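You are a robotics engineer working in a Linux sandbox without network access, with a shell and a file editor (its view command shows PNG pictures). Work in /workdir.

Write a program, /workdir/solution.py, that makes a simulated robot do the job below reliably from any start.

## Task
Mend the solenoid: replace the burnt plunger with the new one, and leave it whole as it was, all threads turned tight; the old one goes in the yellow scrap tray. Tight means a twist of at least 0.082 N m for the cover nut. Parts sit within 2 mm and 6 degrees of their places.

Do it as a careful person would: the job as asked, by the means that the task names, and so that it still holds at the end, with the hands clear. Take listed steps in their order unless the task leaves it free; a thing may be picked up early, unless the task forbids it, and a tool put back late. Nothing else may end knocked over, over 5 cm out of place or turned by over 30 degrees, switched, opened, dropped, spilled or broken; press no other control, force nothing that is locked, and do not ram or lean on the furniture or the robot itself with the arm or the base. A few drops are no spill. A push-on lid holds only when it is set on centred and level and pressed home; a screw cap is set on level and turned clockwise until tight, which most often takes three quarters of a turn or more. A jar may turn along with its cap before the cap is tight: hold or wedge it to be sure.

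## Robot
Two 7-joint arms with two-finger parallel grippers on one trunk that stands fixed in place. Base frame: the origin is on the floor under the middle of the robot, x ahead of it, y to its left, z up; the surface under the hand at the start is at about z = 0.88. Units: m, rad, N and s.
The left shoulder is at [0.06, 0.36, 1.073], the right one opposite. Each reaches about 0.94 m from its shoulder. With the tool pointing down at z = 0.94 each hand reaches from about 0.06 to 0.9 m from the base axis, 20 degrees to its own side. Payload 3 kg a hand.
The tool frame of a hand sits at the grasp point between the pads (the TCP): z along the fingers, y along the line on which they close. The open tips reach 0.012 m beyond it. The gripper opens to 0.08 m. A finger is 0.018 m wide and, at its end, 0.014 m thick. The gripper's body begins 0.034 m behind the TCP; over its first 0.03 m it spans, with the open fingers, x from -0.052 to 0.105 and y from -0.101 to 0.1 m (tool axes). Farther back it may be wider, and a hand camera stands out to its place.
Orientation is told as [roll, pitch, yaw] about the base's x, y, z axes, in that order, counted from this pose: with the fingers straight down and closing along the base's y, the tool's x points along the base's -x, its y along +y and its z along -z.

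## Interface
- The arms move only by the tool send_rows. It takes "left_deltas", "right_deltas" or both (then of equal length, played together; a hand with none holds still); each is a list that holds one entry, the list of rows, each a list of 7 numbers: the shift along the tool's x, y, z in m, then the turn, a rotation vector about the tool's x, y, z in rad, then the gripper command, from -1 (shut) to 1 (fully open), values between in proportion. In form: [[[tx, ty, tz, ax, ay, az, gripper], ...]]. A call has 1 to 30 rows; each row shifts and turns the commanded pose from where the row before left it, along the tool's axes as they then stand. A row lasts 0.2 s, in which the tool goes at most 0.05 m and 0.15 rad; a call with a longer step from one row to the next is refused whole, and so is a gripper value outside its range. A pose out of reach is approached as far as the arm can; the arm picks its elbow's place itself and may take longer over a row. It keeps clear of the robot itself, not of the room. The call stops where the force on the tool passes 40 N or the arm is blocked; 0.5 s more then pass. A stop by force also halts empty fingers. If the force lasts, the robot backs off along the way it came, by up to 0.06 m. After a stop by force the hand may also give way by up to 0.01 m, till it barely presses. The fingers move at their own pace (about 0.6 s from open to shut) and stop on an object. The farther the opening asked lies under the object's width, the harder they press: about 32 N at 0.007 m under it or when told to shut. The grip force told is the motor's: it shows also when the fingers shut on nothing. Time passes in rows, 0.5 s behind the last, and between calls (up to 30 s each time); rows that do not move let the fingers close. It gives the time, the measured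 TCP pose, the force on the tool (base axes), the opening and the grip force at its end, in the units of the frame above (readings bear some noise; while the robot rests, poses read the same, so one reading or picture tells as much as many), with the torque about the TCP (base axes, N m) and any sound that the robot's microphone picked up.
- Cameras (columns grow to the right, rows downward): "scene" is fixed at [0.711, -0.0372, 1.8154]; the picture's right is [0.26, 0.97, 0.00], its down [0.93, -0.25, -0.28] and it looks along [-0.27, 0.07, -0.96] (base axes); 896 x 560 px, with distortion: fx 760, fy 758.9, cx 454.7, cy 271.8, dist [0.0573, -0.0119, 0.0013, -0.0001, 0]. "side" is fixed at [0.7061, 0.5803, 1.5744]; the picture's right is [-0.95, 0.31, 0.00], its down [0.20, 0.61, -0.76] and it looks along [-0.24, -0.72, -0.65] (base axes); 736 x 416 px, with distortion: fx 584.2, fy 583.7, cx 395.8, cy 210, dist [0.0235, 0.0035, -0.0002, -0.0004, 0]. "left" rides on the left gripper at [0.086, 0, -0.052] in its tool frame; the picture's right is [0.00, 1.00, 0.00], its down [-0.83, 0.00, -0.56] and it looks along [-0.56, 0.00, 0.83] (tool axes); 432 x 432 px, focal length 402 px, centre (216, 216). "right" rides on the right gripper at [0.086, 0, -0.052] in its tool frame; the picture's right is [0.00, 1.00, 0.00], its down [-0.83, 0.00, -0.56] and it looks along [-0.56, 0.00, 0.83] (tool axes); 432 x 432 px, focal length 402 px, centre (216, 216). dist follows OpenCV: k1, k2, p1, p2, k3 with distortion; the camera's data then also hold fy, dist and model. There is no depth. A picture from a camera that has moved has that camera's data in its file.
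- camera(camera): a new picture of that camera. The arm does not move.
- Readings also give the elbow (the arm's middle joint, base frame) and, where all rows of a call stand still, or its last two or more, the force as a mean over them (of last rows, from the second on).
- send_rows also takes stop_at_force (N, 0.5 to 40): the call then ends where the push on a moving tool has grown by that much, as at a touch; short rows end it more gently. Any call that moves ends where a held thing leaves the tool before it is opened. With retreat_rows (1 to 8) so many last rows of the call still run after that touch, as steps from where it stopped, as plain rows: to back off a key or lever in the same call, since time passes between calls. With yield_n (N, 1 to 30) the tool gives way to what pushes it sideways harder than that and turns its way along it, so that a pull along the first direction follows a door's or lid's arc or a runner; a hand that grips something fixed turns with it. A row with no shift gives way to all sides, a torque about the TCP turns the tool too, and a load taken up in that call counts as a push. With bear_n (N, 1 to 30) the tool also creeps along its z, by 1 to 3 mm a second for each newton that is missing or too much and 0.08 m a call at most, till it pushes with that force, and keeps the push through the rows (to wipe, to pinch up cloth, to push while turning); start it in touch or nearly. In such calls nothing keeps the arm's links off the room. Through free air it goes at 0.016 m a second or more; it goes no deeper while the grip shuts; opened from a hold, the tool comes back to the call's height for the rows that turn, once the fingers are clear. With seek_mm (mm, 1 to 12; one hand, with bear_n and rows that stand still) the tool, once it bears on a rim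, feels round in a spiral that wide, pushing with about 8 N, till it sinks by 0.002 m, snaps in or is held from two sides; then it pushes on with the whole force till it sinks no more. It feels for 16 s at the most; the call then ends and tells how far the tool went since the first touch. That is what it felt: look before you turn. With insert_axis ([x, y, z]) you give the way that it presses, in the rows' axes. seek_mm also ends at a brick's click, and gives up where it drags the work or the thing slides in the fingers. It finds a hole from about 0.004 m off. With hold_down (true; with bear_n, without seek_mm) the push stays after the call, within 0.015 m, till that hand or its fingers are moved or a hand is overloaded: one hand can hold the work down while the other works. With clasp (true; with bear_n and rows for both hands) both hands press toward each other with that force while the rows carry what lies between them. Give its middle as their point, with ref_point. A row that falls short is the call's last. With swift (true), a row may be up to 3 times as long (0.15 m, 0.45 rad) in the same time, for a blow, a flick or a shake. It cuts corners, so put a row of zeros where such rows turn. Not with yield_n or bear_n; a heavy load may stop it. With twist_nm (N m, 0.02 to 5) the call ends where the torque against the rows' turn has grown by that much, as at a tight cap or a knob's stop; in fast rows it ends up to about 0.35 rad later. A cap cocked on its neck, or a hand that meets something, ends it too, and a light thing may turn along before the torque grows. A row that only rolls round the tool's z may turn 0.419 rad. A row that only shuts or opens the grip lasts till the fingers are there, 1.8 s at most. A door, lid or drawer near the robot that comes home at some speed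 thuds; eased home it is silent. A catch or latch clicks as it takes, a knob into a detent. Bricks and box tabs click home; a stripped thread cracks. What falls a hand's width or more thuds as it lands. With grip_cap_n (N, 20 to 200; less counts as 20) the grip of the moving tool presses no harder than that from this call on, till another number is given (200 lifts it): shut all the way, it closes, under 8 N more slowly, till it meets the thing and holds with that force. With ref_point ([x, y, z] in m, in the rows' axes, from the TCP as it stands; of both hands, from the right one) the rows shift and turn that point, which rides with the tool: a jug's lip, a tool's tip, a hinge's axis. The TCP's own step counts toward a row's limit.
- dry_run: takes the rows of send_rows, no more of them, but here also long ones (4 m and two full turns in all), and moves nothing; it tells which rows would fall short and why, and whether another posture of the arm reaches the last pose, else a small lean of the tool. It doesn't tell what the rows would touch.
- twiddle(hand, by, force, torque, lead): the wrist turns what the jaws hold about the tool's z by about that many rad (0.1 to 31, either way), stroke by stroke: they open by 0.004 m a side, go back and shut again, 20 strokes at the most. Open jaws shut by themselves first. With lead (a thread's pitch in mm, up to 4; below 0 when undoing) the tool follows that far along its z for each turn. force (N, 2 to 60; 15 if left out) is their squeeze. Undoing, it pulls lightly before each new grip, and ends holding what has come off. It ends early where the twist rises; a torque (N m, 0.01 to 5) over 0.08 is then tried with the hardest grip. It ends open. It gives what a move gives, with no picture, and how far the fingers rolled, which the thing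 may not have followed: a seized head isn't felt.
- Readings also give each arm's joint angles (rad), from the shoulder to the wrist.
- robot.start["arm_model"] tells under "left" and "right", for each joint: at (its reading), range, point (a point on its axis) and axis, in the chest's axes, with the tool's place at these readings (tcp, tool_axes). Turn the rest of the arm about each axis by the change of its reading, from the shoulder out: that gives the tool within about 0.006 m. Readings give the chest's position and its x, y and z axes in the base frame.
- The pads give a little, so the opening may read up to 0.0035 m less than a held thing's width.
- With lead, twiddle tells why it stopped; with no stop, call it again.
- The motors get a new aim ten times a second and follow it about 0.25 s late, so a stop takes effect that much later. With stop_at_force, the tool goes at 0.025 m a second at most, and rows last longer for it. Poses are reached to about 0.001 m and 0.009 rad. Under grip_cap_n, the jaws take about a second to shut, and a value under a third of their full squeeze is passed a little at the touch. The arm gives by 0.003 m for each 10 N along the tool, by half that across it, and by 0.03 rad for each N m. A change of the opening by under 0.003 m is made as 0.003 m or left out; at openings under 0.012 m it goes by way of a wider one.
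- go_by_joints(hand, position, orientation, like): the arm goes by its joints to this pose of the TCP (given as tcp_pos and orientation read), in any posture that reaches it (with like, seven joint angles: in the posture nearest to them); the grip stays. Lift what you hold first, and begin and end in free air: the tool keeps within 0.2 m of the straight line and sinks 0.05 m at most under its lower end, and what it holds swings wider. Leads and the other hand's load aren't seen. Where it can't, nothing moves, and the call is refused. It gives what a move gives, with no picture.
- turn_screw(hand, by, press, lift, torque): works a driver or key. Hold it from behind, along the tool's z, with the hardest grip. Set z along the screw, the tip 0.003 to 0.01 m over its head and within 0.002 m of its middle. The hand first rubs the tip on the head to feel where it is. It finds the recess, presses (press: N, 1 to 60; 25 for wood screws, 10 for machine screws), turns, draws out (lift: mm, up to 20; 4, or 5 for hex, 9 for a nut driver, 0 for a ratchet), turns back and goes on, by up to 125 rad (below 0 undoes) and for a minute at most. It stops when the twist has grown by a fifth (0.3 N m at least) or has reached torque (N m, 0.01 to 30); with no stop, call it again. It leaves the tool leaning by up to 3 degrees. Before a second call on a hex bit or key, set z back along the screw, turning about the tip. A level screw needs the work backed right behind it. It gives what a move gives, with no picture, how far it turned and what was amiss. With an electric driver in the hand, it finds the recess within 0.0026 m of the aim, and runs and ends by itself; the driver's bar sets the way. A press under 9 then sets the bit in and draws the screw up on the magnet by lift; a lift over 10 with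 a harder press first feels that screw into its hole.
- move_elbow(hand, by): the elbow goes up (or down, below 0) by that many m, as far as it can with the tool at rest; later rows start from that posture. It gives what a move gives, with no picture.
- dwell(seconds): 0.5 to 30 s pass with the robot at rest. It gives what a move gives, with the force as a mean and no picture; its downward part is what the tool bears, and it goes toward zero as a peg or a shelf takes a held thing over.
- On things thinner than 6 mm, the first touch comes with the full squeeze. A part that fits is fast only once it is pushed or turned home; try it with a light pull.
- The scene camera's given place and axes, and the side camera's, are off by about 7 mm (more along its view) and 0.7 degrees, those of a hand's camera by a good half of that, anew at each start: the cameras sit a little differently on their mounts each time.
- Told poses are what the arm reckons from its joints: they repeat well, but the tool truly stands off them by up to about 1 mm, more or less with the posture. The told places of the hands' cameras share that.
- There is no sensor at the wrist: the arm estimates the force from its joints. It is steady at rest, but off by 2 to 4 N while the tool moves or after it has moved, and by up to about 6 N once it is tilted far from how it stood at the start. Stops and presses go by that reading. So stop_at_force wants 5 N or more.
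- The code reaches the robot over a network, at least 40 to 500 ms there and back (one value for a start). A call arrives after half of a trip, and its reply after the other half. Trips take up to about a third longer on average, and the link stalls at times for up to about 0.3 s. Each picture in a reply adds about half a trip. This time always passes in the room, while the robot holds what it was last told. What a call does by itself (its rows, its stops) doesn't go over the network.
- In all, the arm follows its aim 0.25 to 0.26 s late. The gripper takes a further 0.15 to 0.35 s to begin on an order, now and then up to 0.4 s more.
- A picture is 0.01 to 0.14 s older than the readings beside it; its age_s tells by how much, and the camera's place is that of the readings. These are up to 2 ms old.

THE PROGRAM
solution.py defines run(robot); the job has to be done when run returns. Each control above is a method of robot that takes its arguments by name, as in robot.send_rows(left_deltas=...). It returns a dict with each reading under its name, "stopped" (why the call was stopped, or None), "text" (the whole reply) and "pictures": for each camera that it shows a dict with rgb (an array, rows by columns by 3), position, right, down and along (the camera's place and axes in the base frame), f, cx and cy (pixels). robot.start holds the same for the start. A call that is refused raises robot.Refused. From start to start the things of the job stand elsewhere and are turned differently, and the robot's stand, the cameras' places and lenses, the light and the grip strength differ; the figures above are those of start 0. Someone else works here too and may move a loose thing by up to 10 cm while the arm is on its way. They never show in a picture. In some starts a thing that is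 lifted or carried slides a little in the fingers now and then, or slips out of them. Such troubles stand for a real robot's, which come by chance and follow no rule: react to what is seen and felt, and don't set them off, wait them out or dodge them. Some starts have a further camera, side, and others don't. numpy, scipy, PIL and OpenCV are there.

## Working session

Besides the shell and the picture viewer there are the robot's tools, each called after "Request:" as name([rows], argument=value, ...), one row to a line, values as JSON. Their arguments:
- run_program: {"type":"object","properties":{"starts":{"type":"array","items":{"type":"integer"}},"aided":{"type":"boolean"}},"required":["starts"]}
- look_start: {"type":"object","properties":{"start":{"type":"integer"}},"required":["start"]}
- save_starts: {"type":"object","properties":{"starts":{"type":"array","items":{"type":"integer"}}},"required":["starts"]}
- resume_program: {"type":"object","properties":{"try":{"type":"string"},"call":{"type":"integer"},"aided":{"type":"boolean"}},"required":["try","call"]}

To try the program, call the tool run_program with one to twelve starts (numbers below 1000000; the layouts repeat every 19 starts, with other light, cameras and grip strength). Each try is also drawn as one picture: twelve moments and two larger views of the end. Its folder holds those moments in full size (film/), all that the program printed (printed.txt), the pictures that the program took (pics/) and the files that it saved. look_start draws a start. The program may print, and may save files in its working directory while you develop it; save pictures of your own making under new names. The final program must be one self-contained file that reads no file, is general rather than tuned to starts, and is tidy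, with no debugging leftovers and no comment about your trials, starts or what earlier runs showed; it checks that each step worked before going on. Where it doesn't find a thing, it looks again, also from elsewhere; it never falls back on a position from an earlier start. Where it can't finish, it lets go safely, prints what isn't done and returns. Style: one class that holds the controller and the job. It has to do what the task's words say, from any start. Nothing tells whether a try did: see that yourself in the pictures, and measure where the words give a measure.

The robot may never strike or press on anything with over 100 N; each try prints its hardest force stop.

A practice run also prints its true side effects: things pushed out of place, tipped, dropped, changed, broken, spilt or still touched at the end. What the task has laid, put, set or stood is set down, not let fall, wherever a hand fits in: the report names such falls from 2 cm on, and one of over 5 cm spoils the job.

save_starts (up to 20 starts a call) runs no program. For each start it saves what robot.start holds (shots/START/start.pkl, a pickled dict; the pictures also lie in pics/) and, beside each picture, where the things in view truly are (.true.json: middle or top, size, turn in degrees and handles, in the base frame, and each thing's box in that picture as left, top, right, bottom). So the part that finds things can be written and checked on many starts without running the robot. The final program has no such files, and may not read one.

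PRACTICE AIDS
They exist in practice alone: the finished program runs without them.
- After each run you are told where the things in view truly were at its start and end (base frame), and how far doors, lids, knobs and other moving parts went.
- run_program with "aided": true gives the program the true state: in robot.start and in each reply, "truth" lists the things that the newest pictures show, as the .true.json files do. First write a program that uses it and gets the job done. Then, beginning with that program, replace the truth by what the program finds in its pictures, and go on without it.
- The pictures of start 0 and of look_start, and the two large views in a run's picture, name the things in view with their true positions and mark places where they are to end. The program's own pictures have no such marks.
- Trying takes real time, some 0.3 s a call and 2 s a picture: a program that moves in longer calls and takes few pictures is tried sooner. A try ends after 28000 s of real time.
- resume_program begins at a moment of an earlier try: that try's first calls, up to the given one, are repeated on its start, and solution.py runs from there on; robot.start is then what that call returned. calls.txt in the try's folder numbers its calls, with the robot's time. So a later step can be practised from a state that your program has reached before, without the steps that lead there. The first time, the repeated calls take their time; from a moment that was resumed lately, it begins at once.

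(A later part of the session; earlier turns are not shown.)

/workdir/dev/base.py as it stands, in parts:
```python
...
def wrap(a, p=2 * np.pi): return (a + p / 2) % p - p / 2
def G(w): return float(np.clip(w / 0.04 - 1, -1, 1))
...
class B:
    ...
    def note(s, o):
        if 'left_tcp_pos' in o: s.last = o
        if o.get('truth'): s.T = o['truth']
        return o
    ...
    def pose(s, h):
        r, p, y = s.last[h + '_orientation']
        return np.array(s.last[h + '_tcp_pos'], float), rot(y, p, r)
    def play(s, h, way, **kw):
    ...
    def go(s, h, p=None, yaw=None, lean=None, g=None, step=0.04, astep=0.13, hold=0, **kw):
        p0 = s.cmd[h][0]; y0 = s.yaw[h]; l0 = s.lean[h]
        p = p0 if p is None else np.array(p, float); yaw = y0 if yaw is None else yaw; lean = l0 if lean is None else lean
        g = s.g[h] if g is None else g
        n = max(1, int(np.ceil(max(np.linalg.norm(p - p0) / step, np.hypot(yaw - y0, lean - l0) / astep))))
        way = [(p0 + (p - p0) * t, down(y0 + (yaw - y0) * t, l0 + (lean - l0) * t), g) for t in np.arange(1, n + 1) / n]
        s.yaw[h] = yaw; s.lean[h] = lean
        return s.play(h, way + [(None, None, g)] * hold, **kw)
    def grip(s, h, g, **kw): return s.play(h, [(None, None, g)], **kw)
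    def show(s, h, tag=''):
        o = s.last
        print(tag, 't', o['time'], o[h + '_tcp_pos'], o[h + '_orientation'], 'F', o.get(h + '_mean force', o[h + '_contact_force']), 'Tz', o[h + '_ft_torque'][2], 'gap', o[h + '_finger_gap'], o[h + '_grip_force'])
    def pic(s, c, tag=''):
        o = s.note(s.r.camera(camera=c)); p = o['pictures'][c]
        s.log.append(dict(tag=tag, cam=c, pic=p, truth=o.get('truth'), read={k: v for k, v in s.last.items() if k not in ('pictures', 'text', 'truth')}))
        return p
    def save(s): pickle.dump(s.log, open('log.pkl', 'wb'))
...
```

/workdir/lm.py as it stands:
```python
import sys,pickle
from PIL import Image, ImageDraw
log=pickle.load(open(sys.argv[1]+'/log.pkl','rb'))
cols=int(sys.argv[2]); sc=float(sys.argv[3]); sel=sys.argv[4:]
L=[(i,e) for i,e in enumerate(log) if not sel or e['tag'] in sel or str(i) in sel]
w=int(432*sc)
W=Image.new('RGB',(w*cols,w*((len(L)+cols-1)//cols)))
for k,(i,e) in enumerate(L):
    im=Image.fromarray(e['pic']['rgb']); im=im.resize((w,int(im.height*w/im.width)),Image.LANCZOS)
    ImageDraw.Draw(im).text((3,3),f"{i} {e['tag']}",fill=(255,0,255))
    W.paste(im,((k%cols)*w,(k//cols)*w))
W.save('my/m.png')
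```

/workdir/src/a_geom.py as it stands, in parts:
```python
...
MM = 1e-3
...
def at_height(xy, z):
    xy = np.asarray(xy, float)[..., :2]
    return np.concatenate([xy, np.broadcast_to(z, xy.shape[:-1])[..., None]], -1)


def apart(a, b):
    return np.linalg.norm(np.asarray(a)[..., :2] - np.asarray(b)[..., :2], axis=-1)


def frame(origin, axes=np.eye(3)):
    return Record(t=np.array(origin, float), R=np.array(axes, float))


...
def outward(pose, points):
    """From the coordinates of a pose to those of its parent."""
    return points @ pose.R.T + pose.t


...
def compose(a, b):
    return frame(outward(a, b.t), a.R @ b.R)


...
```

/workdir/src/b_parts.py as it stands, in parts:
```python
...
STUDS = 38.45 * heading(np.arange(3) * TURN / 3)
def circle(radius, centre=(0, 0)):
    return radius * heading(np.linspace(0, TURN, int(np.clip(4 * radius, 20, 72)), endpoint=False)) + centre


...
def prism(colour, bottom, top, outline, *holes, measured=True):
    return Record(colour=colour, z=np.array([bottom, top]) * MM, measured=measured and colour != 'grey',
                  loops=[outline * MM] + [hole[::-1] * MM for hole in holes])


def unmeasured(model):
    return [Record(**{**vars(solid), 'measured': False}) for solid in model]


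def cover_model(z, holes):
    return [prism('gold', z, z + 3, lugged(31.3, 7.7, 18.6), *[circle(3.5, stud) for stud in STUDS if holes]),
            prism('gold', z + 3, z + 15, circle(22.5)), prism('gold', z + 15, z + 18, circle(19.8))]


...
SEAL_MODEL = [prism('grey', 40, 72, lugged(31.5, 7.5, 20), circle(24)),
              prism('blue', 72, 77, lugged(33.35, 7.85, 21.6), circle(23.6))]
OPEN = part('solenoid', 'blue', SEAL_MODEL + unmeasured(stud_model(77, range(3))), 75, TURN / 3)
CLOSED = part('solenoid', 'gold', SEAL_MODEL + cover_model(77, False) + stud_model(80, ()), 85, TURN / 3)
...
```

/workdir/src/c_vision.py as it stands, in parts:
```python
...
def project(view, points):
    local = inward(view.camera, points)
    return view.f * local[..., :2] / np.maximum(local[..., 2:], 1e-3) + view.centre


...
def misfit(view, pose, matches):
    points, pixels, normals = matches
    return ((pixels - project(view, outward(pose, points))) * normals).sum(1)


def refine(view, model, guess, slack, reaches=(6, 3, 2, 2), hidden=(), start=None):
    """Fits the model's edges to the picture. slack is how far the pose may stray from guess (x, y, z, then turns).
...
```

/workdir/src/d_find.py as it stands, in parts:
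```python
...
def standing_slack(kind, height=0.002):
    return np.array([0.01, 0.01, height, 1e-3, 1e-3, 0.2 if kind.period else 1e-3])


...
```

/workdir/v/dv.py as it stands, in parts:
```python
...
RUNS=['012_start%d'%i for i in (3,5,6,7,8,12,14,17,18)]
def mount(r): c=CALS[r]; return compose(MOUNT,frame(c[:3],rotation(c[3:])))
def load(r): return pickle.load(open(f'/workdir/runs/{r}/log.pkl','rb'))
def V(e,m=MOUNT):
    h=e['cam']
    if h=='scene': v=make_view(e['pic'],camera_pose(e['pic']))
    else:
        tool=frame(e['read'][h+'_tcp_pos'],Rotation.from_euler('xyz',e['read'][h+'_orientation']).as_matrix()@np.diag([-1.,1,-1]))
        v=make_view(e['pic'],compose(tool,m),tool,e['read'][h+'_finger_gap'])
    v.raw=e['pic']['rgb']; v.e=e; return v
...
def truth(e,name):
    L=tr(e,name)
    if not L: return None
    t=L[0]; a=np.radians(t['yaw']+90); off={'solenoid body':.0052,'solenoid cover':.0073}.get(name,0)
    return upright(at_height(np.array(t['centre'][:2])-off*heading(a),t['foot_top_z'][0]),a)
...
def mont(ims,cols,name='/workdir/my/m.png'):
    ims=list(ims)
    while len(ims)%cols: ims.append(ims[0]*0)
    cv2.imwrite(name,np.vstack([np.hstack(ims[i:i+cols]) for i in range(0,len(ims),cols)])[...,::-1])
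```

```bash
cd /workdir; tail -n 45 runs/011_start1/printed.txt | cut -c1-200; cat dev/e8.py | cut -c1-260; python - <<'E'
import json,numpy as np,glob
for s in (0,1,3,6,7,8):
    T=json.load(open(glob.glob(f'shots/{s}/**/*scene.true.json',recursive=True)[0]))
    T=T if isinstance(T,list) else T.get('things',T)
    b=[t for t in T if t['name']=='solenoid body'][0]
    print(s,[(t['yaw']-b['yaw'])%360 for t in T if t['name']=='cover nut'])
print([t for t in T if t['name']=='cover nut'][0])
E
ls runs/011_start1; tail -n 5 runs/011_start1/calls.txt | cut -c1-200
```

```text
in t 660.3 [0.5786, 0.0669, 0.9703] [-0.004, -0.005, -1.452] F [0.1, 0.7, 1.9] Tz 0.07 gap 0.018 24.0
[('id body', [0.584, 0.065, 0.927], -113.0, 0), ('plunger', [0.58, 0.068, 0.931], 86.0, 0), (' shield', [0.58, 0.068, 0.951], -111.0, 0), ('er seal', [0.586, 0.064, 0.954], -113.0, 0), ('d cover', [0.
[('id body', [0.584, 0.065, 0.927], -113.0, 0), ('plunger', [0.58, 0.068, 0.931], 86.0, 0), (' shield', [0.58, 0.068, 0.951], -111.0, 0), ('er seal', [0.586, 0.064, 0.954], -113.0, 0), ('d cover', [0.
STOP stopped in row 7 (left hand): the force on the tool changed by as much as was asked; the commanded pose now lies on the row's line, as far along as the tool got
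in t 680.8 [0.5789, 0.0664, 0.9736] [-0.002, -0.005, -1.452] F [0.3, -0.5, 0.7] Tz 0.14 gap 0.0433 24.3
[('id body', [0.584, 0.065, 0.927], -113.0, 0), ('plunger', [0.579, 0.068, 0.931], 85.0, 0), (' shield', [0.579, 0.068, 0.951], -111.0, 0), ('er seal', [0.585, 0.064, 0.954], -114.0, 0), ('d cover', [
STOP stopped in row 8 (left hand): the force on the tool changed by as much as was asked; the commanded pose now lies on the row's line, as far along as the tool got
in t 701.5 [0.5478, 0.0444, 0.982] [0.004, 0.002, 1.162] F [0.9, 0.3, 1.8] Tz 0.15 gap 0.0114 23.9
[([0.584, 0.065, 0.927], -114.0, 0), ([0.548, 0.045, 0.971], -83.0, 0)]
[([0.585, 0.065, 0.927], -113.0, 0), ([0.549, 0.044, 0.971], -142.0, 0)]
0
1
2
3
4
0 1 [-0.1] [0.08 0.08] [0.09 0.08] drop -0.005 0.0114 1.004 1.004 [0.77, 0.08, 0.48] [([0.585, 0.062, 0.927], -116.0, 0), ([0.548, 0.042, 0.966], 28.0, 0)] []
0 2 [0.08] [0.05 0.04] [0.05 0.05] drop -0.005 0.0114 0.831 0.831 [0.34, 0.28, 0.9] [([0.585, 0.062, 0.927], -116.0, 0), ([0.548, 0.043, 0.966], 18.0, 0)] []
0 3 [0.05] [0.05 0.06] [0.06 0.06] drop -0.005 0.0114 0.656 0.656 [0.38, 0.65, 0.83] [([0.585, 0.062, 0.927], -116.0, 0), ([0.548, 0.043, 0.966], 8.0, 0)] []
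0 4 [0.06] [0. 0.] [-0.02 -0.01] drop 0.015 0.0114 0.482 0.482 [-0.65, 0.15, -0.87] [([0.585, 0.062, 0.927], -116.0, 0), ([0.548, 0.043, 0.966], -2.0, 0)] []
0 5 [0.05] [-0.01 -0.01] [0. 0.] drop -0.01 0.0114 0.307 0.307 [0.19, -0.49, 0.77] [([0.584, 0.062, 0.927], -117.0, 0), ([0.547, 0.043, 0.966], -12.0, 0)] []
0 6 [-0.01] [0. 0.] [0.01 0.  ] drop -0.005 0.0114 0.133 0.133 [-0.31, -0.46, 0.85] [([0.584, 0.062, 0.927], -117.0, 0), ([0.547, 0.043, 0.966], -22.0, 0)] []
1 1 [0.06] [0.13 0.13] [0.14 0.14] drop -0.01 0.0114 1.004 1.004 [0.31, 0.0, 0.27] [([0.585, 0.061, 0.927], -116.0, 0), ([0.548, 0.043, 0.966], -32.0, 0)] []
1 2 [0.13] [0. 0.] [0.01 0.01] drop -0.01 0.0114 0.828 0.828 [0.22, -1.02, 0.54] [([0.585, 0.061, 0.927], -116.0, 0), ([0.548, 0.043, 0.966], -42.0, 0)] []
1 3 [0.] [-0.05 -0.05] [-0.04 -0.04] drop -0.01 0.0114 0.656 0.656 [-0.64, 0.29, 0.93] [([0.585, 0.062, 0.927], -117.0, 0), ([0.548, 0.043, 0.966], -52.0, 0)] []
1 4 [-0.05] [0.04 0.04] [0.06 0.06] drop -0.02 0.0114 0.482 0.482 [-1.12, -0.25, 0.91] [([0.585, 0.062, 0.927], -117.0, 0), ([0.548, 0.043, 0.965], -62.0, 0)] []
1 5 [0.05] [0.02 0.03] [0.04 0.03] drop -0.01 0.0114 0.309 0.309 [-0.49, 0.75, 0.06] [([0.584, 0.062, 0.927], -117.0, 0), ([0.547, 0.043, 0.965], -72.0, 0)] []
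1 6 [0.03] [0.04 0.07] [0.06 0.06] drop -0.005 0.0114 0.127 0.127 [-1.81, -3.01, 1.03] [([0.584, 0.062, 0.927], -117.0, 0), ([0.547, 0.043, 0.965], -82.0, 0)] []
2 1 [0.02] [-0.04 -0.03] [-0.06 -0.06] drop 0.025 0.0114 1.005 1.005 [-1.44, -0.25, 0.0] [([0.585, 0.061, 0.927], -117.0, 0), ([0.548, 0.042, 0.965], -92.0, 0)] []
2 2 [-0.05] [-0.02 -0.04] [-0.07 -0.07] drop 0.04 0.0117 0.827 0.827 [-1.25, -0.35, 0.18] [([0.585, 0.061, 0.927], -117.0, 0), ([0.548, 0.043, 0.965], -101.0, 0)] []
2 3 [-0.04] [0.16 0.15] [0.05 0.05] drop 0.105 0.0117 0.658 0.658 [0.08, -0.87, -0.02] [([0.585, 0.061, 0.927], -118.0, 0), ([0.548, 0.043, 0.965], -110.0, 0)] []
2 4 [0.13] [0.13 0.2 ] [0.05 0.05] drop 0.115 0.0121 0.483 0.483 [-1.02, -0.2, 0.6] [([0.586, 0.059, 0.927], -121.0, 0), ([0.548, 0.044, 0.965], -114.0, 0)] []
2 5 [0.13] [0.09 0.16] [0.07 0.07] drop 0.055 0.0128 0.307 0.307 [-1.08, -0.74, 0.34] [([0.586, 0.06, 0.927], -121.0, 0), ([0.548, 0.044, 0.965], -115.0, 0)] []
2 6 [0.12] [0.08 0.04] [0.05 0.05] drop 0.01 0.013 0.135 0.135 [-0.8, -1.11, 0.95] [([0.586, 0.06, 0.927], -121.0, 0), ([0.548, 0.044, 0.965], -116.0, 0)] []
3 1 [0.05] [-0.02 -0.01] [0.   0.01] drop -0.02 0.013 1.004 1.004 [-1.58, -1.54, 0.8] [([0.587, 0.06, 0.927], -121.0, 0), ([0.549, 0.044, 0.965], -115.0, 0)] []
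3 2 [0.04] [-0.12 -0.1 ] [-0.08 -0.08] drop -0.03 0.0123 0.829 0.829 [-0.95, -0.57, 0.02] [([0.587, 0.06, 0.927], -121.0, 0), ([0.549, 0.044, 0.965], -115.0, 0)] []
3 3 [-0.15] [-0.04 -0.04] [0.01 0.01] drop -0.05 0.0117 0.658 0.658 [0.69, 0.46, 1.68] [([0.587, 0.06, 0.927], -121.0, 0), ([0.549, 0.044, 0.965], -114.0, 0)] []
3 4 [-0.03] [0.14 0.15] [-0.14 -0.14] drop 0.285 0.0119 0.485 0.482 [-0.24, 0.03, -0.21] [([0.588, 0.059, 0.927], -123.0, 0), ([0.549, 0.044, 0.965], -118.0, 0)] []
3 5 [-0.02] [0.12 0.11] [0.06 0.06] drop 0.055 0.0123 0.309 0.309 [-1.9, 2.55, 0.72] [([0.588, 0.057, 0.927], -125.0, 0), ([0.549, 0.044, 0.965], -120.0, 0)] []
3 6 [0.11] [0.07 0.09] [0.04 0.05] drop 0.035 0.013 0.136 0.136 [0.01, 1.57, 0.06] [([0.588, 0.057, 0.927], -125.0, 0), ([0.549, 0.044, 0.965], -121.0, 0)] []
4 1 [0.05] [0.09 0.09] [0.1  0.09] drop -0.005 0.0132 1.009 1.009 [-0.98, 1.0, 3.5] [([0.589, 0.058, 0.927], -126.0, 0), ([0.55, 0.045, 0.965], -121.0, 0)] []
4 2 [0.09] [-0.04 -0.03] [-0.02 -0.02] drop -0.015 0.0128 0.834 0.834 [-2.59, -0.34, 0.8] [([0.589, 0.058, 0.927], -125.0, 0), ([0.55, 0.045, 0.965], -121.0, 0)] []
4 3 [-0.05] [-0.06 -0.03] [0.03 0.03] drop -0.075 0.0121 0.652 0.656 [-1.24, 1.46, 0.53] [([0.589, 0.058, 0.927], -125.0, 0), ([0.55, 0.045, 0.965], -120.0, 0)] []
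4 4 [-0.09] [0.15 0.17] [0.01 0.01] drop 0.15 0.0117 0.487 0.487 [-0.49, 0.43, 1.61] [([0.589, 0.058, 0.927], -125.0, 0), ([0.55, 0.045, 0.965], -120.0, 0)] []
4 5 [0.06] [0.17 0.1 ] [0.16 0.16] drop -0.025 0.0121 0.312 0.312 [-1.08, 2.61, -0.18] [([0.59, 0.056, 0.927], -128.0, 0), ([0.55, 0.045, 0.965], -124.0, 0)] []
4 6 [0.22] [0.08 0.09] [0. 0.] drop 0.085 0.0128 0.134 0.134 [-2.65, 0.77, 0.31] [([0.59, 0.055, 0.927], -128.0, 0), ([0.55, 0.044, 0.965], -124.0, 0)] []
def brief(b): print([(t['name'][-7:], t['centre'], t['yaw'], t['tilt']) for t in b.T if 'tilt' in t and any(k in t['name'] for k in ('sol', 'seal', 'new plunger', 'shield', 'spring'))])
def nb(b, n): return [(t['centre'], t['yaw'], t['tilt']) for t in b.T if t['name'] == 'solenoid body' or t['name'] == 'cover nut' and np.linalg.norm(t['centre'][:2] - n) < 0.01]
def tz(b, h, n=4):
    return np.round([b.note(b.r.dwell(seconds=0.5))[h + '_ft_torque'][2] for _ in range(n)], 2)
def run(robot):
    b = B(robot); h = 'left'
    b.lean[h] = 0.6
    b.pic(h); c, a0 = b.studs()
    yaw = b.fit_yaw(h, c, a0 + np.pi, np.pi / 3 * 2)
    p = np.array([0.696, 0.054])
    b.go(h, [*c, 1.1], 0, 0); b.go(h, [*p, 1.06], 0, g=G(0.025)); b.go(h, [*p, 1.0]); b.pic(h, 'new'); 
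    b.go(h, [*p, 0.945], stop_at_force=8); b.grip(h, -1); b.go(h, [*p, 1.07]); b.pic(h, 'held')
    b.go(h, [*c, 1.07], yaw); b.go(h, [*c, 1.02]); b.pic(h, 'held'); brief(b)
    b.go(h, [*c, 0.9705], step=0.004, stop_at_force=5); b.show(h, 'in'); b.pic(h, 'in'); b.grip(h, G(0.02)); b.go(h, [*c, 1.03]); b.pic(h, 'newin'); brief(b)
    p = np.array([0.5605, 0.3505])
    b.go(h, [*p, 1.03], g=G(0.03)); b.go(h, [*p, 0.902]); b.grip(h, -1); b.go(h, [*p, 1.03]); b.go(h, [*c, 1.03]); b.go(h, [*c, 0.995]); b.pic(h, 'held'); brief(b)
    b.go(h, [*c, 0.9705], step=0.004, stop_at_force=5); b.show(h, 'in'); b.pic(h, 'in'); b.grip(h, G(0.026)); b.go(h, [*c, 1.03]); b.pic(h, 'shieldin'); brief(b)
    p = np.array([0.66, 0.36])
    b.go(h, [*p, 1.03], g=G(0.054)); b.go(h, [*p, 0.8975]); b.grip(h, -1); b.go(h, [*p, 1.03]); b.go(h, [*c, 1.03]); b.go(h, [*c, 0.997]); b.pic(h, 'held'); brief(b)
    b.go(h, [*c, 0.97], step=0.004, stop_at_force=5); b.show(h, 'in'); b.pic(h, 'in'); b.grip(h, G(0.054)); b.go(h, [*c, 1.03]); b.pic(h, 'coverin'); brief(b)
    c, a0 = b.studs(); a = a0 + 4 * np.pi / 3; n = c + 0.0385 * unit(a); yaw = b.fit_yaw(h, n, a + np.pi)
    p = np.array([0.6493, 0.26])
    b.go(h, [*p, 1.03], 0, g=G(0.022)); b.go(h, [*p, 0.8955]); b.grip(h, -1); b.go(h, [*p, 1.03]); b.go(h, [*n, 1.03], yaw + np.pi / 6); b.go(h, [*n, 0.994]); b.pic(h, 'held')
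    b.go(h, [*n, 0.975], step=0.002, stop_at_force=5); b.show(h, 'in'); b.pic(h, 'in'); print(nb(b, n))
    z = b.pose(h)[0][2]
    b.go(h, [*n, z - 0.0005], yaw - np.pi / 6); b.grip(h, G(0.019)); b.pic(h); print(nb(b, n))
    for j in range(5):
        z = b.strokes(h, n, z, yaw, 6, -1, fast=False); print(j)
    z = b.strokes(h, n, z, yaw, 3, -1, fast=False)
    for j in range(5):
        b.go(h, [*n, z], yaw + np.pi / 6); z -= 0.001 / 6
        for k in range(1, 7):
            b.grip(h, -1); t0 = tz(b, h, 1)
            b.go(h, [*n, z], yaw + np.pi / 6 - k * np.pi / 18, astep=0.06, hold=1); t1 = tz(b, h, 2); gap = b.last[h + '_finger_gap']; y = b.last[h + '_orientation'][2]; f = b.last[h + '_mean force']
            snd = [l for l in b.last['text'].split('\n') if 'ound' in l]
            b.grip(h, G(0.019)); t2 = tz(b, h, 2); b.pic(h, 'tight')
            print(j, k, t0, t1, t2, 'drop', round(float(t1.mean() - t2.mean()), 3), gap, y, b.last[h + '_orientation'][2], f, nb(b, n), snd)
    b.save()
0 [0.0, 0.0, 0.0]
1 [0.0, 0.0, 0.0]
3 [0.0, 0.0, 0.0]
6 [0.0, 0.0, 0.0]
7 [0.0, 0.0, 0.0]
8 [0.0, 0.0, 0.0]
{'name': 'cover nut', 'centre': [0.688, 0.155, 0.965], 'size': [0.012, 0.014, 0.011], 'yaw': -27.0, 'tilt': 0, 'foot_top_z': [0.96, 0.971], 'box': [516, 483, 528, 495]}
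calls.txt
film
film.png
log.pkl
pics
printed.txt
solution.py
531 1215.8 s dwell
532 1217.6 s send_rows
533 1219.0 s dwell
534 1220.5 s dwell
535 1221.0 s camera
```

```bash
cd /workdir; grep -n dwell runs/011_start1/calls.txt | head -2; awk '$1>=228 && $1<=270' runs/011_start1/calls.txt | tr '\n' ';' | cut -c1-1500
```

```text
263:263 816.3 s dwell
265:265 819.6 s dwell
228 671.9 s send_rows;229 673.6 s send_rows;230 676.3 s send_rows;231 677.5 s send_rows;232 677.9 s camera;233 680.8 s send_rows;234 681.3 s camera;235 683.1 s send_rows;236 684.6 s send_rows;237 685.0 s camera;238 688.7 s send_rows;239 690.4 s send_rows;240 692.2 s send_rows;241 694.0 s send_rows;242 697.0 s send_rows;243 698.1 s send_rows;244 698.6 s camera;245 701.5 s send_rows;246 701.9 s camera;247 705.0 s send_rows;248 706.7 s send_rows;249 707.2 s camera;250 718.5 s send_rows;251 725.6 s send_rows;252 737.0 s send_rows;253 744.9 s send_rows;254 756.3 s send_rows;255 764.0 s send_rows;256 775.4 s send_rows;257 782.5 s send_rows;258 793.3 s send_rows;259 801.2 s send_rows;260 810.4 s send_rows;261 813.3 s send_rows;262 814.9 s send_rows;263 816.3 s dwell;264 818.1 s send_rows;265 819.6 s dwell;266 821.1 s dwell;267 822.7 s send_rows;268 824.2 s dwell;269 825.7 s dwell;270 826.2 s camera;
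```

```bash
cd /workdir; cat > dev/e11.py <<'E'
def nb(b, n): return [(t['yaw']) for t in b.T if t['name'] == 'solenoid body'] + [(t['yaw'], t['centre'][2]) for t in b.T if t['name'] == 'cover nut' and np.linalg.norm(t['centre'][:2] - n) < 0.01]
def tz(b, h, n=4):
    return np.round([b.note(b.r.dwell(seconds=0.5))[h + '_ft_torque'][2] for _ in range(n)], 2)
def tw(b, h, **kw):
    o = b.note(b.r.twiddle(hand=h, **kw)); b.cmd[h] = b.pose(h); b.yaw[h] += wrap(o[h + '_orientation'][2] - b.yaw[h]); b.g[h] = G(o[h + '_finger_gap'])
    return o['text'].split('chest axes')[1].split('\n')[1:], o['time']
def run(robot):
    b = B(robot); h = 'left'; n = b.cmd[h][0][:2]; z = b.cmd[h][0][2]; y0 = b.yaw[h]
    b.pic(h); print(nb(b, n), y0)
    for j in range(2):
        b.grip(h, -1); r = tw(b, h, by=np.pi / 3, lead=1.0, torque=0.05, force=30); b.pic(h); print(r, round(np.degrees(b.yaw[h] - y0), 1), nb(b, n))
        z -= 0.001 / 6; b.go(h, [*n, z], y0)
    for T in (0.04, 0.06, 0.08, 0.10, 0.12, 0.14, 0.17, 0.2, 0.25):
        b.grip(h, -1); r = tw(b, h, by=0.6, lead=1.0, torque=T, force=30); b.pic(h, 'tight'); t = nb(b, n); print(T, r, round(np.degrees(b.yaw[h] - y0), 1), t, b.last[h + '_finger_gap'], b.pose(h)[0])
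    b.save()
E
cat dev/base.py dev/e11.py > solution.py
```

```text
(no output)
```

Request:
resume_program(try="011_start1", call=261, aided=true)

```text
start 1: the program ran to its end; ended at 965 s after 36 calls; force stops 0; side effects: none; picture: runs/014_start1/film.png
truly, at the start (base frame, m): solenoid body middle [0.585, 0.065, 0.927], turned -116.0 degrees; new plunger middle [0.696, 0.054, 0.911], turned 170.0 degrees; cover seal middle [0.586, 0.064, 0.954], turned -116.0 degrees; solenoid cover middle [0.587, 0.064, 0.966], turned -116.0 degrees; cover nut middle [0.615, 0.05, 0.965], turned -116.0 degrees; cover nut middle [0.577, 0.105, 0.965], turned -116.0 degrees; cover nut middle [0.548, 0.045, 0.965], turned -116.0 degrees; yellow scrap tray top [0.655, -0.192, 0.884], turned -117.0 degrees; yellow scrap tray middle [0.655, -0.192, 0.894], turned -117.0 degrees; wooden plunger block middle [0.637, -0.059, 0.891], turned -107.0 degrees; vice jaw middle [0.91, -0.278, 0.958], slid to 0.03 (shut 0.0, open 0.09); rusty rotor middle [0.863, 0.02, 0.929], turned -90.0 degrees; shaft nut middle [0.865, 0.28, 1.026], turned -70.0 degrees; ribbed pulley middle [0.865, 0.28, 1.017], turned -70.0 degrees; vice handle middle [0.91, -0.366, 0.942], turned to 2160.0 degrees (shut 0.0, open 6480.0); pulley-up alternator middle [0.865, 0.28, 0.956], turned -70.0 degrees
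truly, at the end (base frame, m): solenoid body middle [0.587, 0.056, 0.927], turned -130.0 degrees; new plunger middle [0.583, 0.06, 0.931], turned 70.0 degrees; arc shield middle [0.583, 0.06, 0.951], turned -126.0 degrees; cover seal middle [0.588, 0.056, 0.954], turned -130.0 degrees; solenoid cover middle [0.589, 0.055, 0.966], turned -130.0 degrees; cover nut middle [0.56, 0.26, 0.885], turned -89.0 degrees; cover nut middle [0.603, 0.261, 0.885], turned -29.0 degrees; cover nut middle [0.547, 0.046, 0.965], turned -125.0 degrees; burnt plunger middle [0.561, 0.421, 0.911], turned -113.0 degrees; yellow scrap tray top [0.655, -0.192, 0.884], turned -117.0 degrees; wooden plunger block middle [0.637, -0.059, 0.891], turned -107.0 degrees; upper right drawer middle [0.641, 0.052, 0.736], slid to 0.0 (shut 0.0, open 0.32); yellow scrap tray middle [0.655, -0.192, 0.894], turned -117.0 degrees; rusty rotor middle [0.863, 0.02, 0.929], turned -90.0 degrees; bright rotor middle [0.863, 0.14, 0.929], turned -90.0 degrees; pulley-up alternator middle [0.865, 0.28, 0.956], turned -70.0 degrees
truly, parts that move: vice jaw slides from 0 (shut) to 90 (open) mm: 30 at the start, 30 to 30 on the way, 30 at the end; vice handle turns from 0 (shut) to 6480 (open) degrees: 2160 at the start, 2160 to 2160 on the way, 2160 at the end; upper right drawer slides from 0 (shut) to 320 (open) mm: 0 at the start, 0 to 0 on the way, 0 at the end; upper middle drawer slides from 0 (shut) to 320 (open) mm: 0 at the start, 0 to 0 on the way, 0 at the end; lower right drawer slides from 0 (shut) to 320 (open) mm: 0 at the start, 0 to 0 on the way, 0 at the end
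[-117.0, (37.0, 0.966)] 1.182
(['fingers rolled: 1.047', 'strokes: 1'], 822.2) -60.6 [-116.0, (-23.0, 0.966)]
(['fingers rolled: 0.733', 'strokes: 2', 'stopped: the twist at the wrist rose to the torque asked for'], 841.3) -28.5 [-116.0, (-82.0, 0.965)]
0.04 (['fingers rolled: 0.017', 'strokes: 2', 'stopped: the twist at the wrist rose to the torque asked for'], 856.8) -0.6 [-116.0, (-83.0, 0.965)] 0.0196 [0.5489 0.044  0.976 ]
0.06 (['fingers rolled: 0.035', 'strokes: 2', 'stopped: the twist at the wrist rose to the torque asked for'], 870.5) -3.2 [-116.0, (-86.0, 0.965)] 0.0196 [0.5488 0.0442 0.976 ]
0.08 (['fingers rolled: 0.035', 'strokes: 2', 'stopped: the twist at the wrist rose to the torque asked for'], 884.5) -7.3 [-117.0, (-89.0, 0.965)] 0.0196 [0.5487 0.0444 0.9761]
0.1 (['fingers rolled: 0.035', 'strokes: 2', 'stopped: the twist at the wrist rose to the torque asked for'], 898.6) -13.9 [-117.0, (-96.0, 0.965)] 0.0196 [0.5487 0.0444 0.9761]
0.12 (['fingers rolled: 0.035', 'strokes: 2', 'stopped: the twist at the wrist rose to the torque asked for'], 912.6) -18.9 [-117.0, (-101.0, 0.965)] 0.0196 [0.5485 0.0445 0.9762]
0.14 (['fingers rolled: 0.035', 'strokes: 2', 'stopped: the twist at the wrist rose to the torque asked for'], 926.6) -23.5 [-117.0, (-106.0, 0.965)] 0.0196 [0.5483 0.0442 0.9763]
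0.17 (['fingers rolled: 0.035', 'strokes: 2', 'stopped: the twist at the wrist rose to the torque asked for'], 940.7) -29.3 [-119.0, (-111.0, 0.965)] 0.0196 [0.5478 0.0444 0.9765]
0.2 (['fingers rolled: 0.035', 'strokes: 2', 'stopped: the twist at the wrist rose to the torque asked for'], 955.1) -38.5 [-124.0, (-119.0, 0.965)] 0.0196 [0.5473 0.0451 0.9761]
0.25 (['fingers rolled: 0.593', 'strokes: 1'], 963.9) -73.2 [-130.0, (-125.0, 0.965)] 0.02 [0.5475 0.0465 0.9762]
```

```bash
cd /workdir
cat > dev/e12.py <<'E'
def nb(b, n): return [(t['centre'], t['yaw'], t['tilt']) for t in b.T if t['name'] == 'solenoid body' or t['name'] == 'cover nut' and np.linalg.norm(t['centre'][:2] - n) < 0.01]
def run(robot):
    b = B(robot); h = 'left'; n = b.cmd[h][0][:2]; R = b.cmd[h][1]
    b.go(h, [*n, 0.975], step=0.002, stop_at_force=5); b.show(h, 'in'); n = b.pose(h)[0][:2]; b.pic(h); print(nb(b, n)); b.go(h, [*n, 0.994])
    for d in ((0.6, 0), (-0.6, 0), (0, 0.6), (0, -0.6), (1.0, 0), (-1.0, 0), (0, 1.0), (0, -1.0), (1.5, 0), (-1.5, 0), (0, 1.5), (0, -1.5), (2.5, 0), (0, -2.5)):
        q = n + (R @ [*d, 0])[:2] * 1e-3
        b.go(h, [*q, 1.0]); b.go(h, [*q, 0.992]); p0 = b.pose(h)[0]
        b.go(h, [*q, 0.975], step=0.002, stop_at_force=5); p = b.pose(h)[0]
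        print(d, 'real', ((p0[:2] - n) @ R[:2, :2] * 1e3).round(1), '->', ((p[:2] - n) @ R[:2, :2] * 1e3).round(1), 'z', p[2], b.last['time'])
        if p[2] > 0.984:
            o = b.play(h, [(None, None, -1)] * 3, bear_n=6, seek_mm=3); p = b.pose(h)[0]
            print('   seek', o['text'].split('chest axes')[1].split('\n')[1:], ((p[:2] - n) @ R[:2, :2] * 1e3).round(1), 'z', p[2], o['time'], o['left_finger_gap']); b.pic(h, 'seek'); print('   ', nb(b, n))
        b.go(h, [*p[:2], 0.994])
    b.save()
E
cat dev/base.py dev/e12.py > solution.py
```

```text
(no output)
```

Request:
resume_program(try="011_start1", call=243, aided=true)

```text
start 1: the program ran to its end; ended at 997 s after 87 calls; force stops 1, the hardest at 40 N; side effects: sol nut is still touched; picture: runs/015_start1/film.png
truly, at the start (base frame, m): solenoid body middle [0.585, 0.065, 0.927], turned -116.0 degrees; new plunger middle [0.696, 0.054, 0.911], turned 170.0 degrees; cover seal middle [0.586, 0.064, 0.954], turned -116.0 degrees; solenoid cover middle [0.587, 0.064, 0.966], turned -116.0 degrees; cover nut middle [0.615, 0.05, 0.965], turned -116.0 degrees; cover nut middle [0.577, 0.105, 0.965], turned -116.0 degrees; cover nut middle [0.548, 0.045, 0.965], turned -116.0 degrees; yellow scrap tray top [0.655, -0.192, 0.884], turned -117.0 degrees; yellow scrap tray middle [0.655, -0.192, 0.894], turned -117.0 degrees; wooden plunger block middle [0.637, -0.059, 0.891], turned -107.0 degrees; vice jaw middle [0.91, -0.278, 0.958], slid to 0.03 (shut 0.0, open 0.09); rusty rotor middle [0.863, 0.02, 0.929], turned -90.0 degrees; shaft nut middle [0.865, 0.28, 1.026], turned -70.0 degrees; ribbed pulley middle [0.865, 0.28, 1.017], turned -70.0 degrees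; vice handle middle [0.91, -0.366, 0.942], turned to 2160.0 degrees (shut 0.0, open 6480.0); pulley-up alternator middle [0.865, 0.28, 0.956], turned -70.0 degrees
truly, at the end (base frame, m): solenoid body middle [0.586, 0.049, 0.927], turned -116.0 degrees; new plunger middle [0.581, 0.052, 0.931], turned 83.0 degrees; arc shield middle [0.581, 0.052, 0.951], turned -114.0 degrees; cover seal middle [0.588, 0.049, 0.954], turned -116.0 degrees; solenoid cover middle [0.589, 0.048, 0.966], turned -116.0 degrees; cover nut middle [0.56, 0.26, 0.885], turned -89.0 degrees; cover nut middle [0.603, 0.261, 0.885], turned -29.0 degrees; cover nut middle [0.553, 0.042, 0.981], turned -84.0 degrees; burnt plunger middle [0.561, 0.421, 0.911], turned -113.0 degrees; yellow scrap tray top [0.655, -0.192, 0.884], turned -117.0 degrees; wooden plunger block middle [0.637, -0.059, 0.891], turned -107.0 degrees; upper right drawer middle [0.641, 0.052, 0.736], slid to 0.0 (shut 0.0, open 0.32); yellow scrap tray middle [0.655, -0.192, 0.894], turned -117.0 degrees; rusty rotor middle [0.863, 0.02, 0.929], turned -90.0 degrees; bright rotor middle [0.863, 0.14, 0.929], turned -90.0 degrees; ribbed pulley middle [0.865, 0.28, 1.017], turned -70.0 degrees
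truly, parts that move: vice jaw slides from 0 (shut) to 90 (open) mm: 30 at the start, 30 to 30 on the way, 30 at the end; vice handle turns from 0 (shut) to 6480 (open) degrees: 2160 at the start, 2160 to 2160 on the way, 2160 at the end; upper right drawer slides from 0 (shut) to 320 (open) mm: 0 at the start, 0 to 0 on the way, 0 at the end; upper middle drawer slides from 0 (shut) to 320 (open) mm: 0 at the start, 0 to 0 on the way, 0 at the end
 0.058, 0.927], -114.0, 0), ([0.549, 0.046, 0.976], -84.0, 4)]
(0, -0.6) real [-0.9  0.5] -> [-2.1  0. ] z 0.9877 753.7
STOP 771.4 None
   seek [] [-2.7  2.6] z 0.9875 771.4 0.0114
    [([0.581, 0.054, 0.927], -116.0, 0), ([0.547, 0.047, 0.976], -83.0, 4)]
(1.0, 0) real [0.  0.3] -> [-0.1 -0.3] z 0.9875 777.5
STOP 795.1 None
   seek [] [-2.4  1. ] z 0.9874 795.1 0.0114
    [([0.581, 0.051, 0.927], -118.0, 0), ([0.548, 0.047, 0.976], -84.0, 5)]
(-1.0, 0) real [-2.8 -1.1] -> [-2.  -0.4] z 0.9873 801.3
STOP 818.8 None
   seek [] [-1.9  2.4] z 0.9873 818.8 0.0114
    [([0.585, 0.051, 0.927], -117.0, 0), ([0.547, 0.047, 0.976], -83.0, 4)]
(0, 1.0) real [-2.   1.2] -> [-2.   1.1] z 0.9874 824.9
STOP 842.5 None
   seek [] [-2.3  3.5] z 0.9871 842.5 0.0114
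    [([0.585, 0.05, 0.927], -117.0, 0), ([0.546, 0.048, 0.976], -83.0, 4)]
(0, -1.0) real [-0.2 -1.1] -> [-0.3 -1.4] z 0.9875 848.8
STOP 866.3 None
   seek [] [0.8 1.7] z 0.9872 866.3 0.0114
    [([0.585, 0.05, 0.927], -117.0, 0), ([0.546, 0.044, 0.976], -84.0, 5)]
(1.5, 0) real [0.8 0.5] -> [ 1.  -0.4] z 0.9876 872.4
STOP 890.0 None
   seek [] [-2.2  0.8] z 0.987 890.0 0.0114
    [([0.585, 0.05, 0.927], -117.0, 0), ([0.548, 0.046, 0.976], -83.0, 5)]
(-1.5, 0) real [-1.8  0.1] -> [-1.7 -0.4] z 0.9875 896.1
STOP 913.8 None
   seek [] [-0.8  2.6] z 0.9875 913.8 0.0114
    [([0.586, 0.05, 0.927], -116.0, 0), ([0.546, 0.046, 0.976], -83.0, 4)]
(0, 1.5) real [-0.6  1.7] -> [-0.6  1.4] z 0.9874 919.9
STOP 937.5 None
   seek [] [-1.3  4. ] z 0.987 937.5 0.0114
    [([0.586, 0.05, 0.927], -116.0, 0), ([0.545, 0.047, 0.976], -83.0, 4)]
(0, -1.5) real [-1.5 -1. ] -> [-1.5 -1. ] z 0.9876 943.5
STOP 961.1 None
   seek [] [ 1.2 -1.8] z 0.9873 961.1 0.0114
    [([0.586, 0.049, 0.927], -116.0, 0), ([0.549, 0.042, 0.976], -82.0, 5)]
(2.5, 0) real [2.7 0.5] -> [2.5 0.5] z 0.9873 967.3
STOP 971.3 stopped in row 3 (left hand): the force on the tool passed its limit at 40 N (the readings
   seek ['stops so far: 1, the hardest at 40 N', 'stopped in row 3 (left hand): the force on the tool passed its limit at 40 N (the readings are from after the stop); the commanded pose is now the measured one'] [ 5.1 -0.8] z 0.9873 971.3 0.0114
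    [([0.586, 0.049, 0.927], -116.0, 0), ([0.547, 0.039, 0.976], -84.0, 4)]
(0, -2.5) real [ 0.3 -2.6] -> [ 0.2 -2.6] z 0.9877 977.6
STOP 995.2 None
   seek ['stops so far: 1, the hardest at 40 N'] [-0.1 -6.1] z 0.9873 995.2 0.0114
    [([0.586, 0.049, 0.927], -116.0, 0), ([0.554, 0.042, 0.976], -82.0, 5)]
```

```bash
cd /workdir; head -n 16 runs/015_start1/printed.txt | cut -c1-220; python lm.py runs/015_start1 4 0.75 0 1 2 3
```

```text
in t 700.8 [0.5483, 0.0443, 0.982] [0.002, -0.007, 1.171] F [0.6, -0.8, 1.2] Tz 0.08 gap 0.0114 23.7
[([0.584, 0.065, 0.927], -114.0, 0), ([0.549, 0.045, 0.971], -83.0, 0)]
(0.6, 0) real [0.3 0.1] -> [0.8 0.2] z 0.9889 707.1
STOP 710.1 stopped in row 3 (left hand): it sank and bears again, or is held from two sides; the comm
   seek ['stopped in row 3 (left hand): it sank and bears again, or is held from two sides; the commanded pose is now the measured one'] [1.4 0.8] z 0.9821 710.1 0.0114
    [([0.583, 0.064, 0.927], -113.0, 0), ([0.547, 0.043, 0.971], -83.0, 0)]
(-0.6, 0) real [-0.4 -0.1] -> [-0.2 -0.6] z 0.99 716.3
STOP 722.5 stopped in row 3 (left hand): it sank and bears again, or is held from two sides; the comm
   seek ['stopped in row 3 (left hand): it sank and bears again, or is held from two sides; the commanded pose is now the measured one'] [3.5 1.4] z 0.9824 722.5 0.0114
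    [([0.581, 0.063, 0.927], -113.0, 0), ([0.545, 0.042, 0.971], -83.0, 0)]
(0, 0.6) real [0.5 0.6] -> [0.3 0.4] z 0.9903 729.2
STOP 746.8 None
   seek [] [-1.8  0. ] z 0.9874 746.8 0.0114
    [([0.58, 0.058, 0.927], -114.0, 0), ([0.549, 0.046, 0.976], -84.0, 4)]
(0, -0.6) real [-0.9  0.5] -> [-2.1  0. ] z 0.9877 753.7
STOP 771.4 None
```

View /workdir/my/m.png

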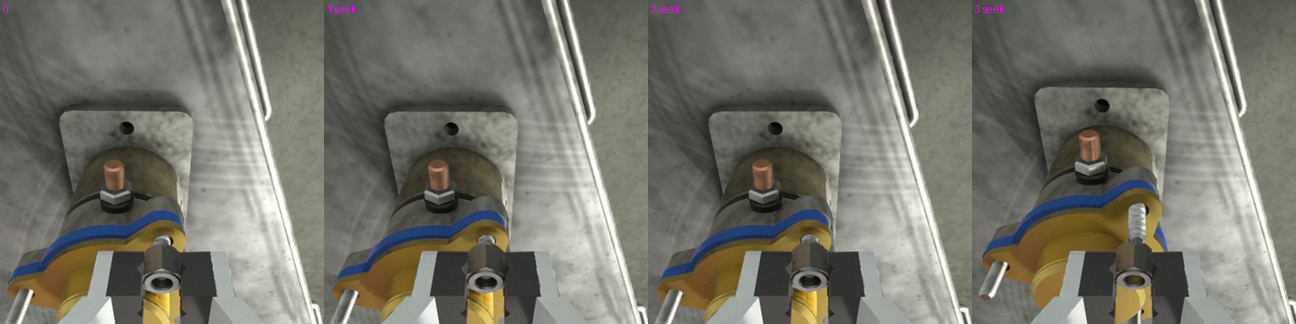

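```bash
cd /workdir
cat > v/u1.py <<'E'
from dv import *
ims=[]
for r in RUNS[:8]:
    log=load(r)
    E=[e for e in log if e['tag']=='lifted cover nut'][:2]+[e for e in log if e['tag'] in('over burnt plunger',)][:1]
    for e in E:
        v=V(e,mount(r)); g=truth(e,'solenoid body'); S=outward(g,at_height(STUDS*MM,.086)); k=np.argmin(apart(S,v.camera.t) if 'burnt' in e['tag'] else apart(S,v.tool.t))
        u=np.int32(project(v,S[k])); im=np.pad(v.raw,((60,60),(60,60),(0,0)))[u[1]+20:u[1]+100,u[0]+30:u[0]+90]
        ims.append(cv2.resize(im,None,fx=4,fy=4,interpolation=cv2.INTER_CUBIC))
mont(ims[:21],7)
E
cd v; python u1.py
```

```text
(no output)
```

View /workdir/my/m.png

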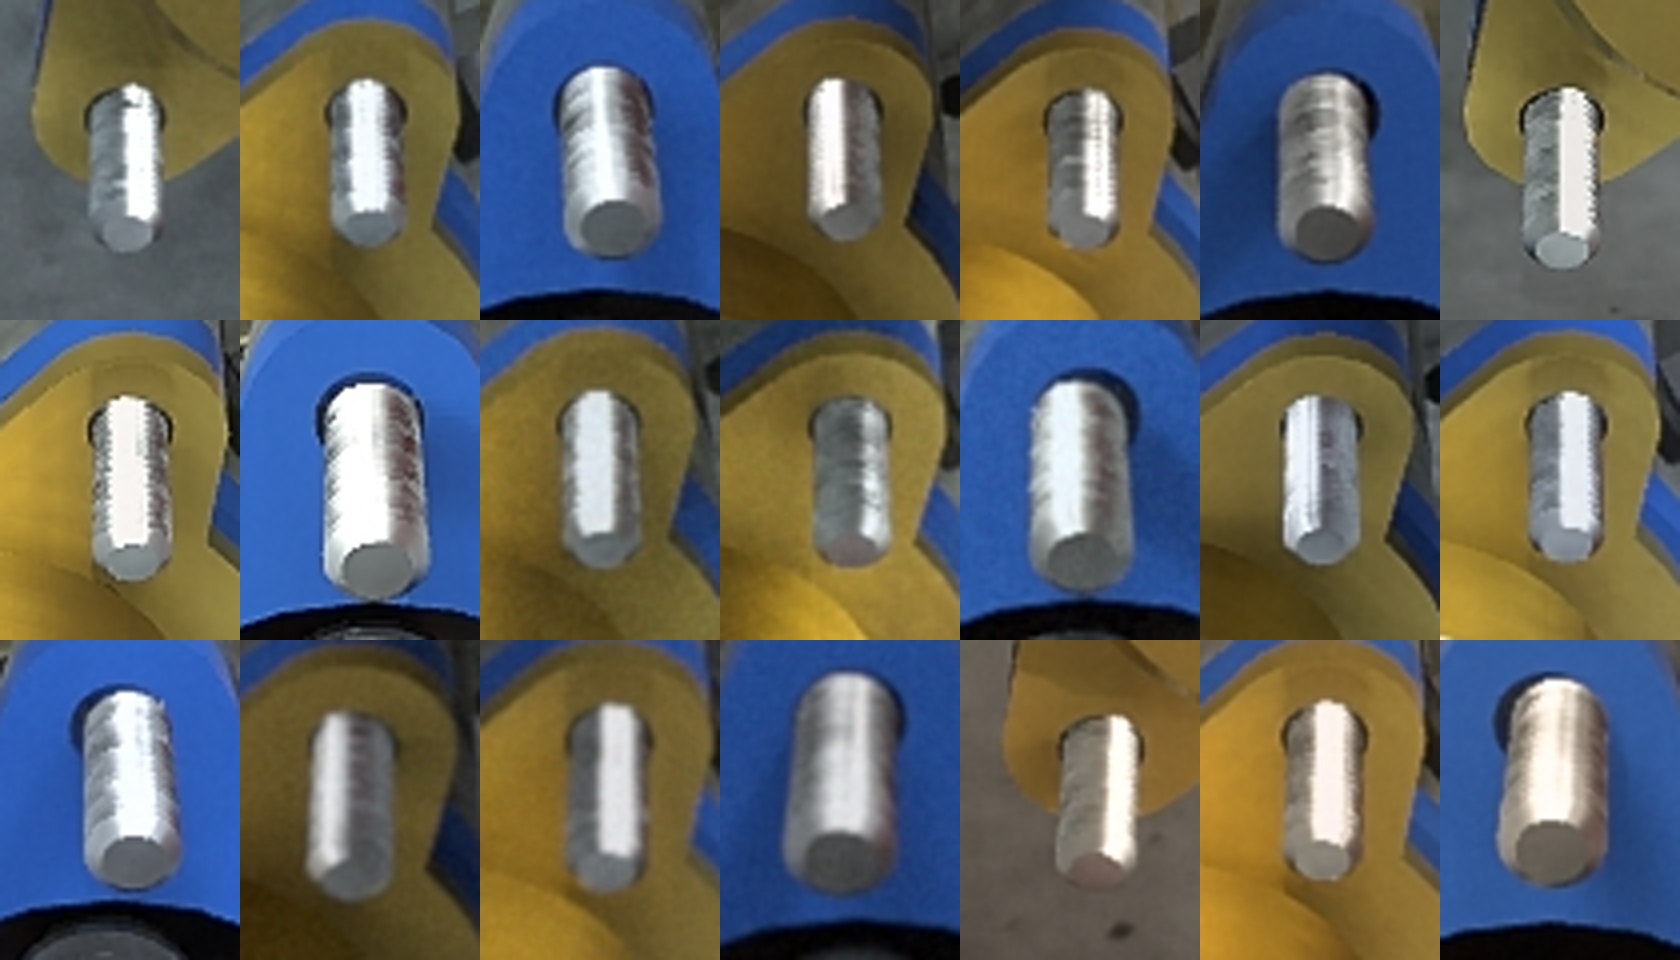

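```bash
cd /workdir/v; cat > u2.py <<'E'
from dv import *
def hull(model,pose): return [outward(pose,np.vstack([at_height(s.loops[0]*1.05,z) for z in s.z])) for s in model]
NUTM=[prism('grey',0,11,circle(7))]
def stud(k,z,r,z1,r2,z2): return [prism('grey',z,z+3,circle(3.6,STUDS[k])),prism('steel',z+3,z1,circle(r,STUDS[k])),prism('steel',z1,z2,circle(r2,STUDS[k]))]
S=[]
for r in RUNS:
    log=load(r)
    for e in [e for e in log if e['tag']=='lifted cover nut'][:3]:
        v=V(e,mount(r)); g=truth(e,'solenoid body'); H=hull(NUTM,compose(v.tool,frame([0,0,.0155],np.diag([-1.,1,-1]))))
        s=refine(v,CLOSED.model,g,standing_slack(OPEN,.001),(10,6,3,2),H); k=int(np.argmin(apart(outward(s,at_height(STUDS*MM,0)),v.tool.t)))
        S.append((r,v,s,k,H))
for D in ((3.1,92.3,2.3,93.5),(3.0,92,2.05,94),(3.0,92.3,2.1,94.3),(3.0,92.5,2.1,94.5)):
    O=[]
    for r,v,s,k,H in S:
        m=unmeasured(SEAL_MODEL+cover_model(77,False))+stud(k,80,*D)
        t=refine(v,m,s,np.array([.001,.001,1e-5,1e-5,1e-5,1e-5]),(4,3,2),H); P,U,N=t.matches; mis=misfit(v,t,t.matches); side=np.abs(N[:,0])>.8
        O.append([*(((t.t-s.t)@v.tool.R)[:2]*1e3),t.quality,len(P),np.median(mis[side]),np.std(mis),s.quality,(s.t[2]-.88)*1e3,*(((outward(t,at_height(STUDS[k]*MM,0))-v.tool.t)@v.tool.R)[:2]*1e3)])
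    O=np.array(O); print(D,'\n mean',O.mean(0),'\n std ',O.std(0))
print(O[:,[0,1,2,3,7,8,9]][::2])
E
python u2.py
```

```text
(3.1, 92.3, 2.3, 93.5) 
 mean [-0.31  0.01  0.45 18.25  0.04  0.26  0.94 -0.28  0.18  0.07] 
 std  [0.28 0.13 0.23 9.19 0.14 0.08 0.03 0.5  0.84 0.41]
(3.0, 92, 2.05, 94) 
 mean [-0.15  0.01  0.41 17.12 -0.28  0.29  0.94 -0.28  0.34  0.07] 
 std  [0.23 0.11 0.21 8.89 0.16 0.13 0.03 0.5  0.9  0.41]
(3.0, 92.3, 2.1, 94.3) 
 mean [ 0.08  0.01  0.44 18.29 -0.28  0.3   0.94 -0.28  0.57  0.07] 
 std  [0.18 0.12 0.23 9.71 0.2  0.13 0.03 0.5  1.05 0.41]
(3.0, 92.5, 2.1, 94.5) 
 mean [ 0.21  0.01  0.44 18.33 -0.25  0.29  0.94 -0.28  0.7   0.08] 
 std  [0.21 0.12 0.23 9.74 0.19 0.13 0.03 0.5  1.13 0.41]
[[ 0.08  0.02  0.17  7.   -0.09 -0.55 -0.48]
 [-0.19  0.2   0.57 24.   -0.35  0.61  0.23]
 [ 0.52 -0.05  0.62 26.   -0.11  2.02  0.52]
 [ 0.01  0.04  0.07  3.    1.09 -0.33 -0.64]
 [ 0.06  0.29  0.6  24.    0.44  0.72  0.58]
 [ 0.49 -0.04  0.62 26.   -0.68  1.37 -0.16]
 [ 0.41 -0.01  0.62 26.   -0.27  1.48  0.64]
 [ 0.08 -0.15  0.1   4.    0.01 -0.5  -0.79]
 [ 0.53 -0.01  0.6  25.   -0.44  1.76  0.47]
 [ 0.02 -0.04  0.12  5.   -1.02 -0.88 -0.19]
 [-0.06  0.2   0.65 26.   -1.01  1.1   0.12]
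 [ 0.34 -0.04  0.6  25.   -0.34  1.11  0.3 ]]
```

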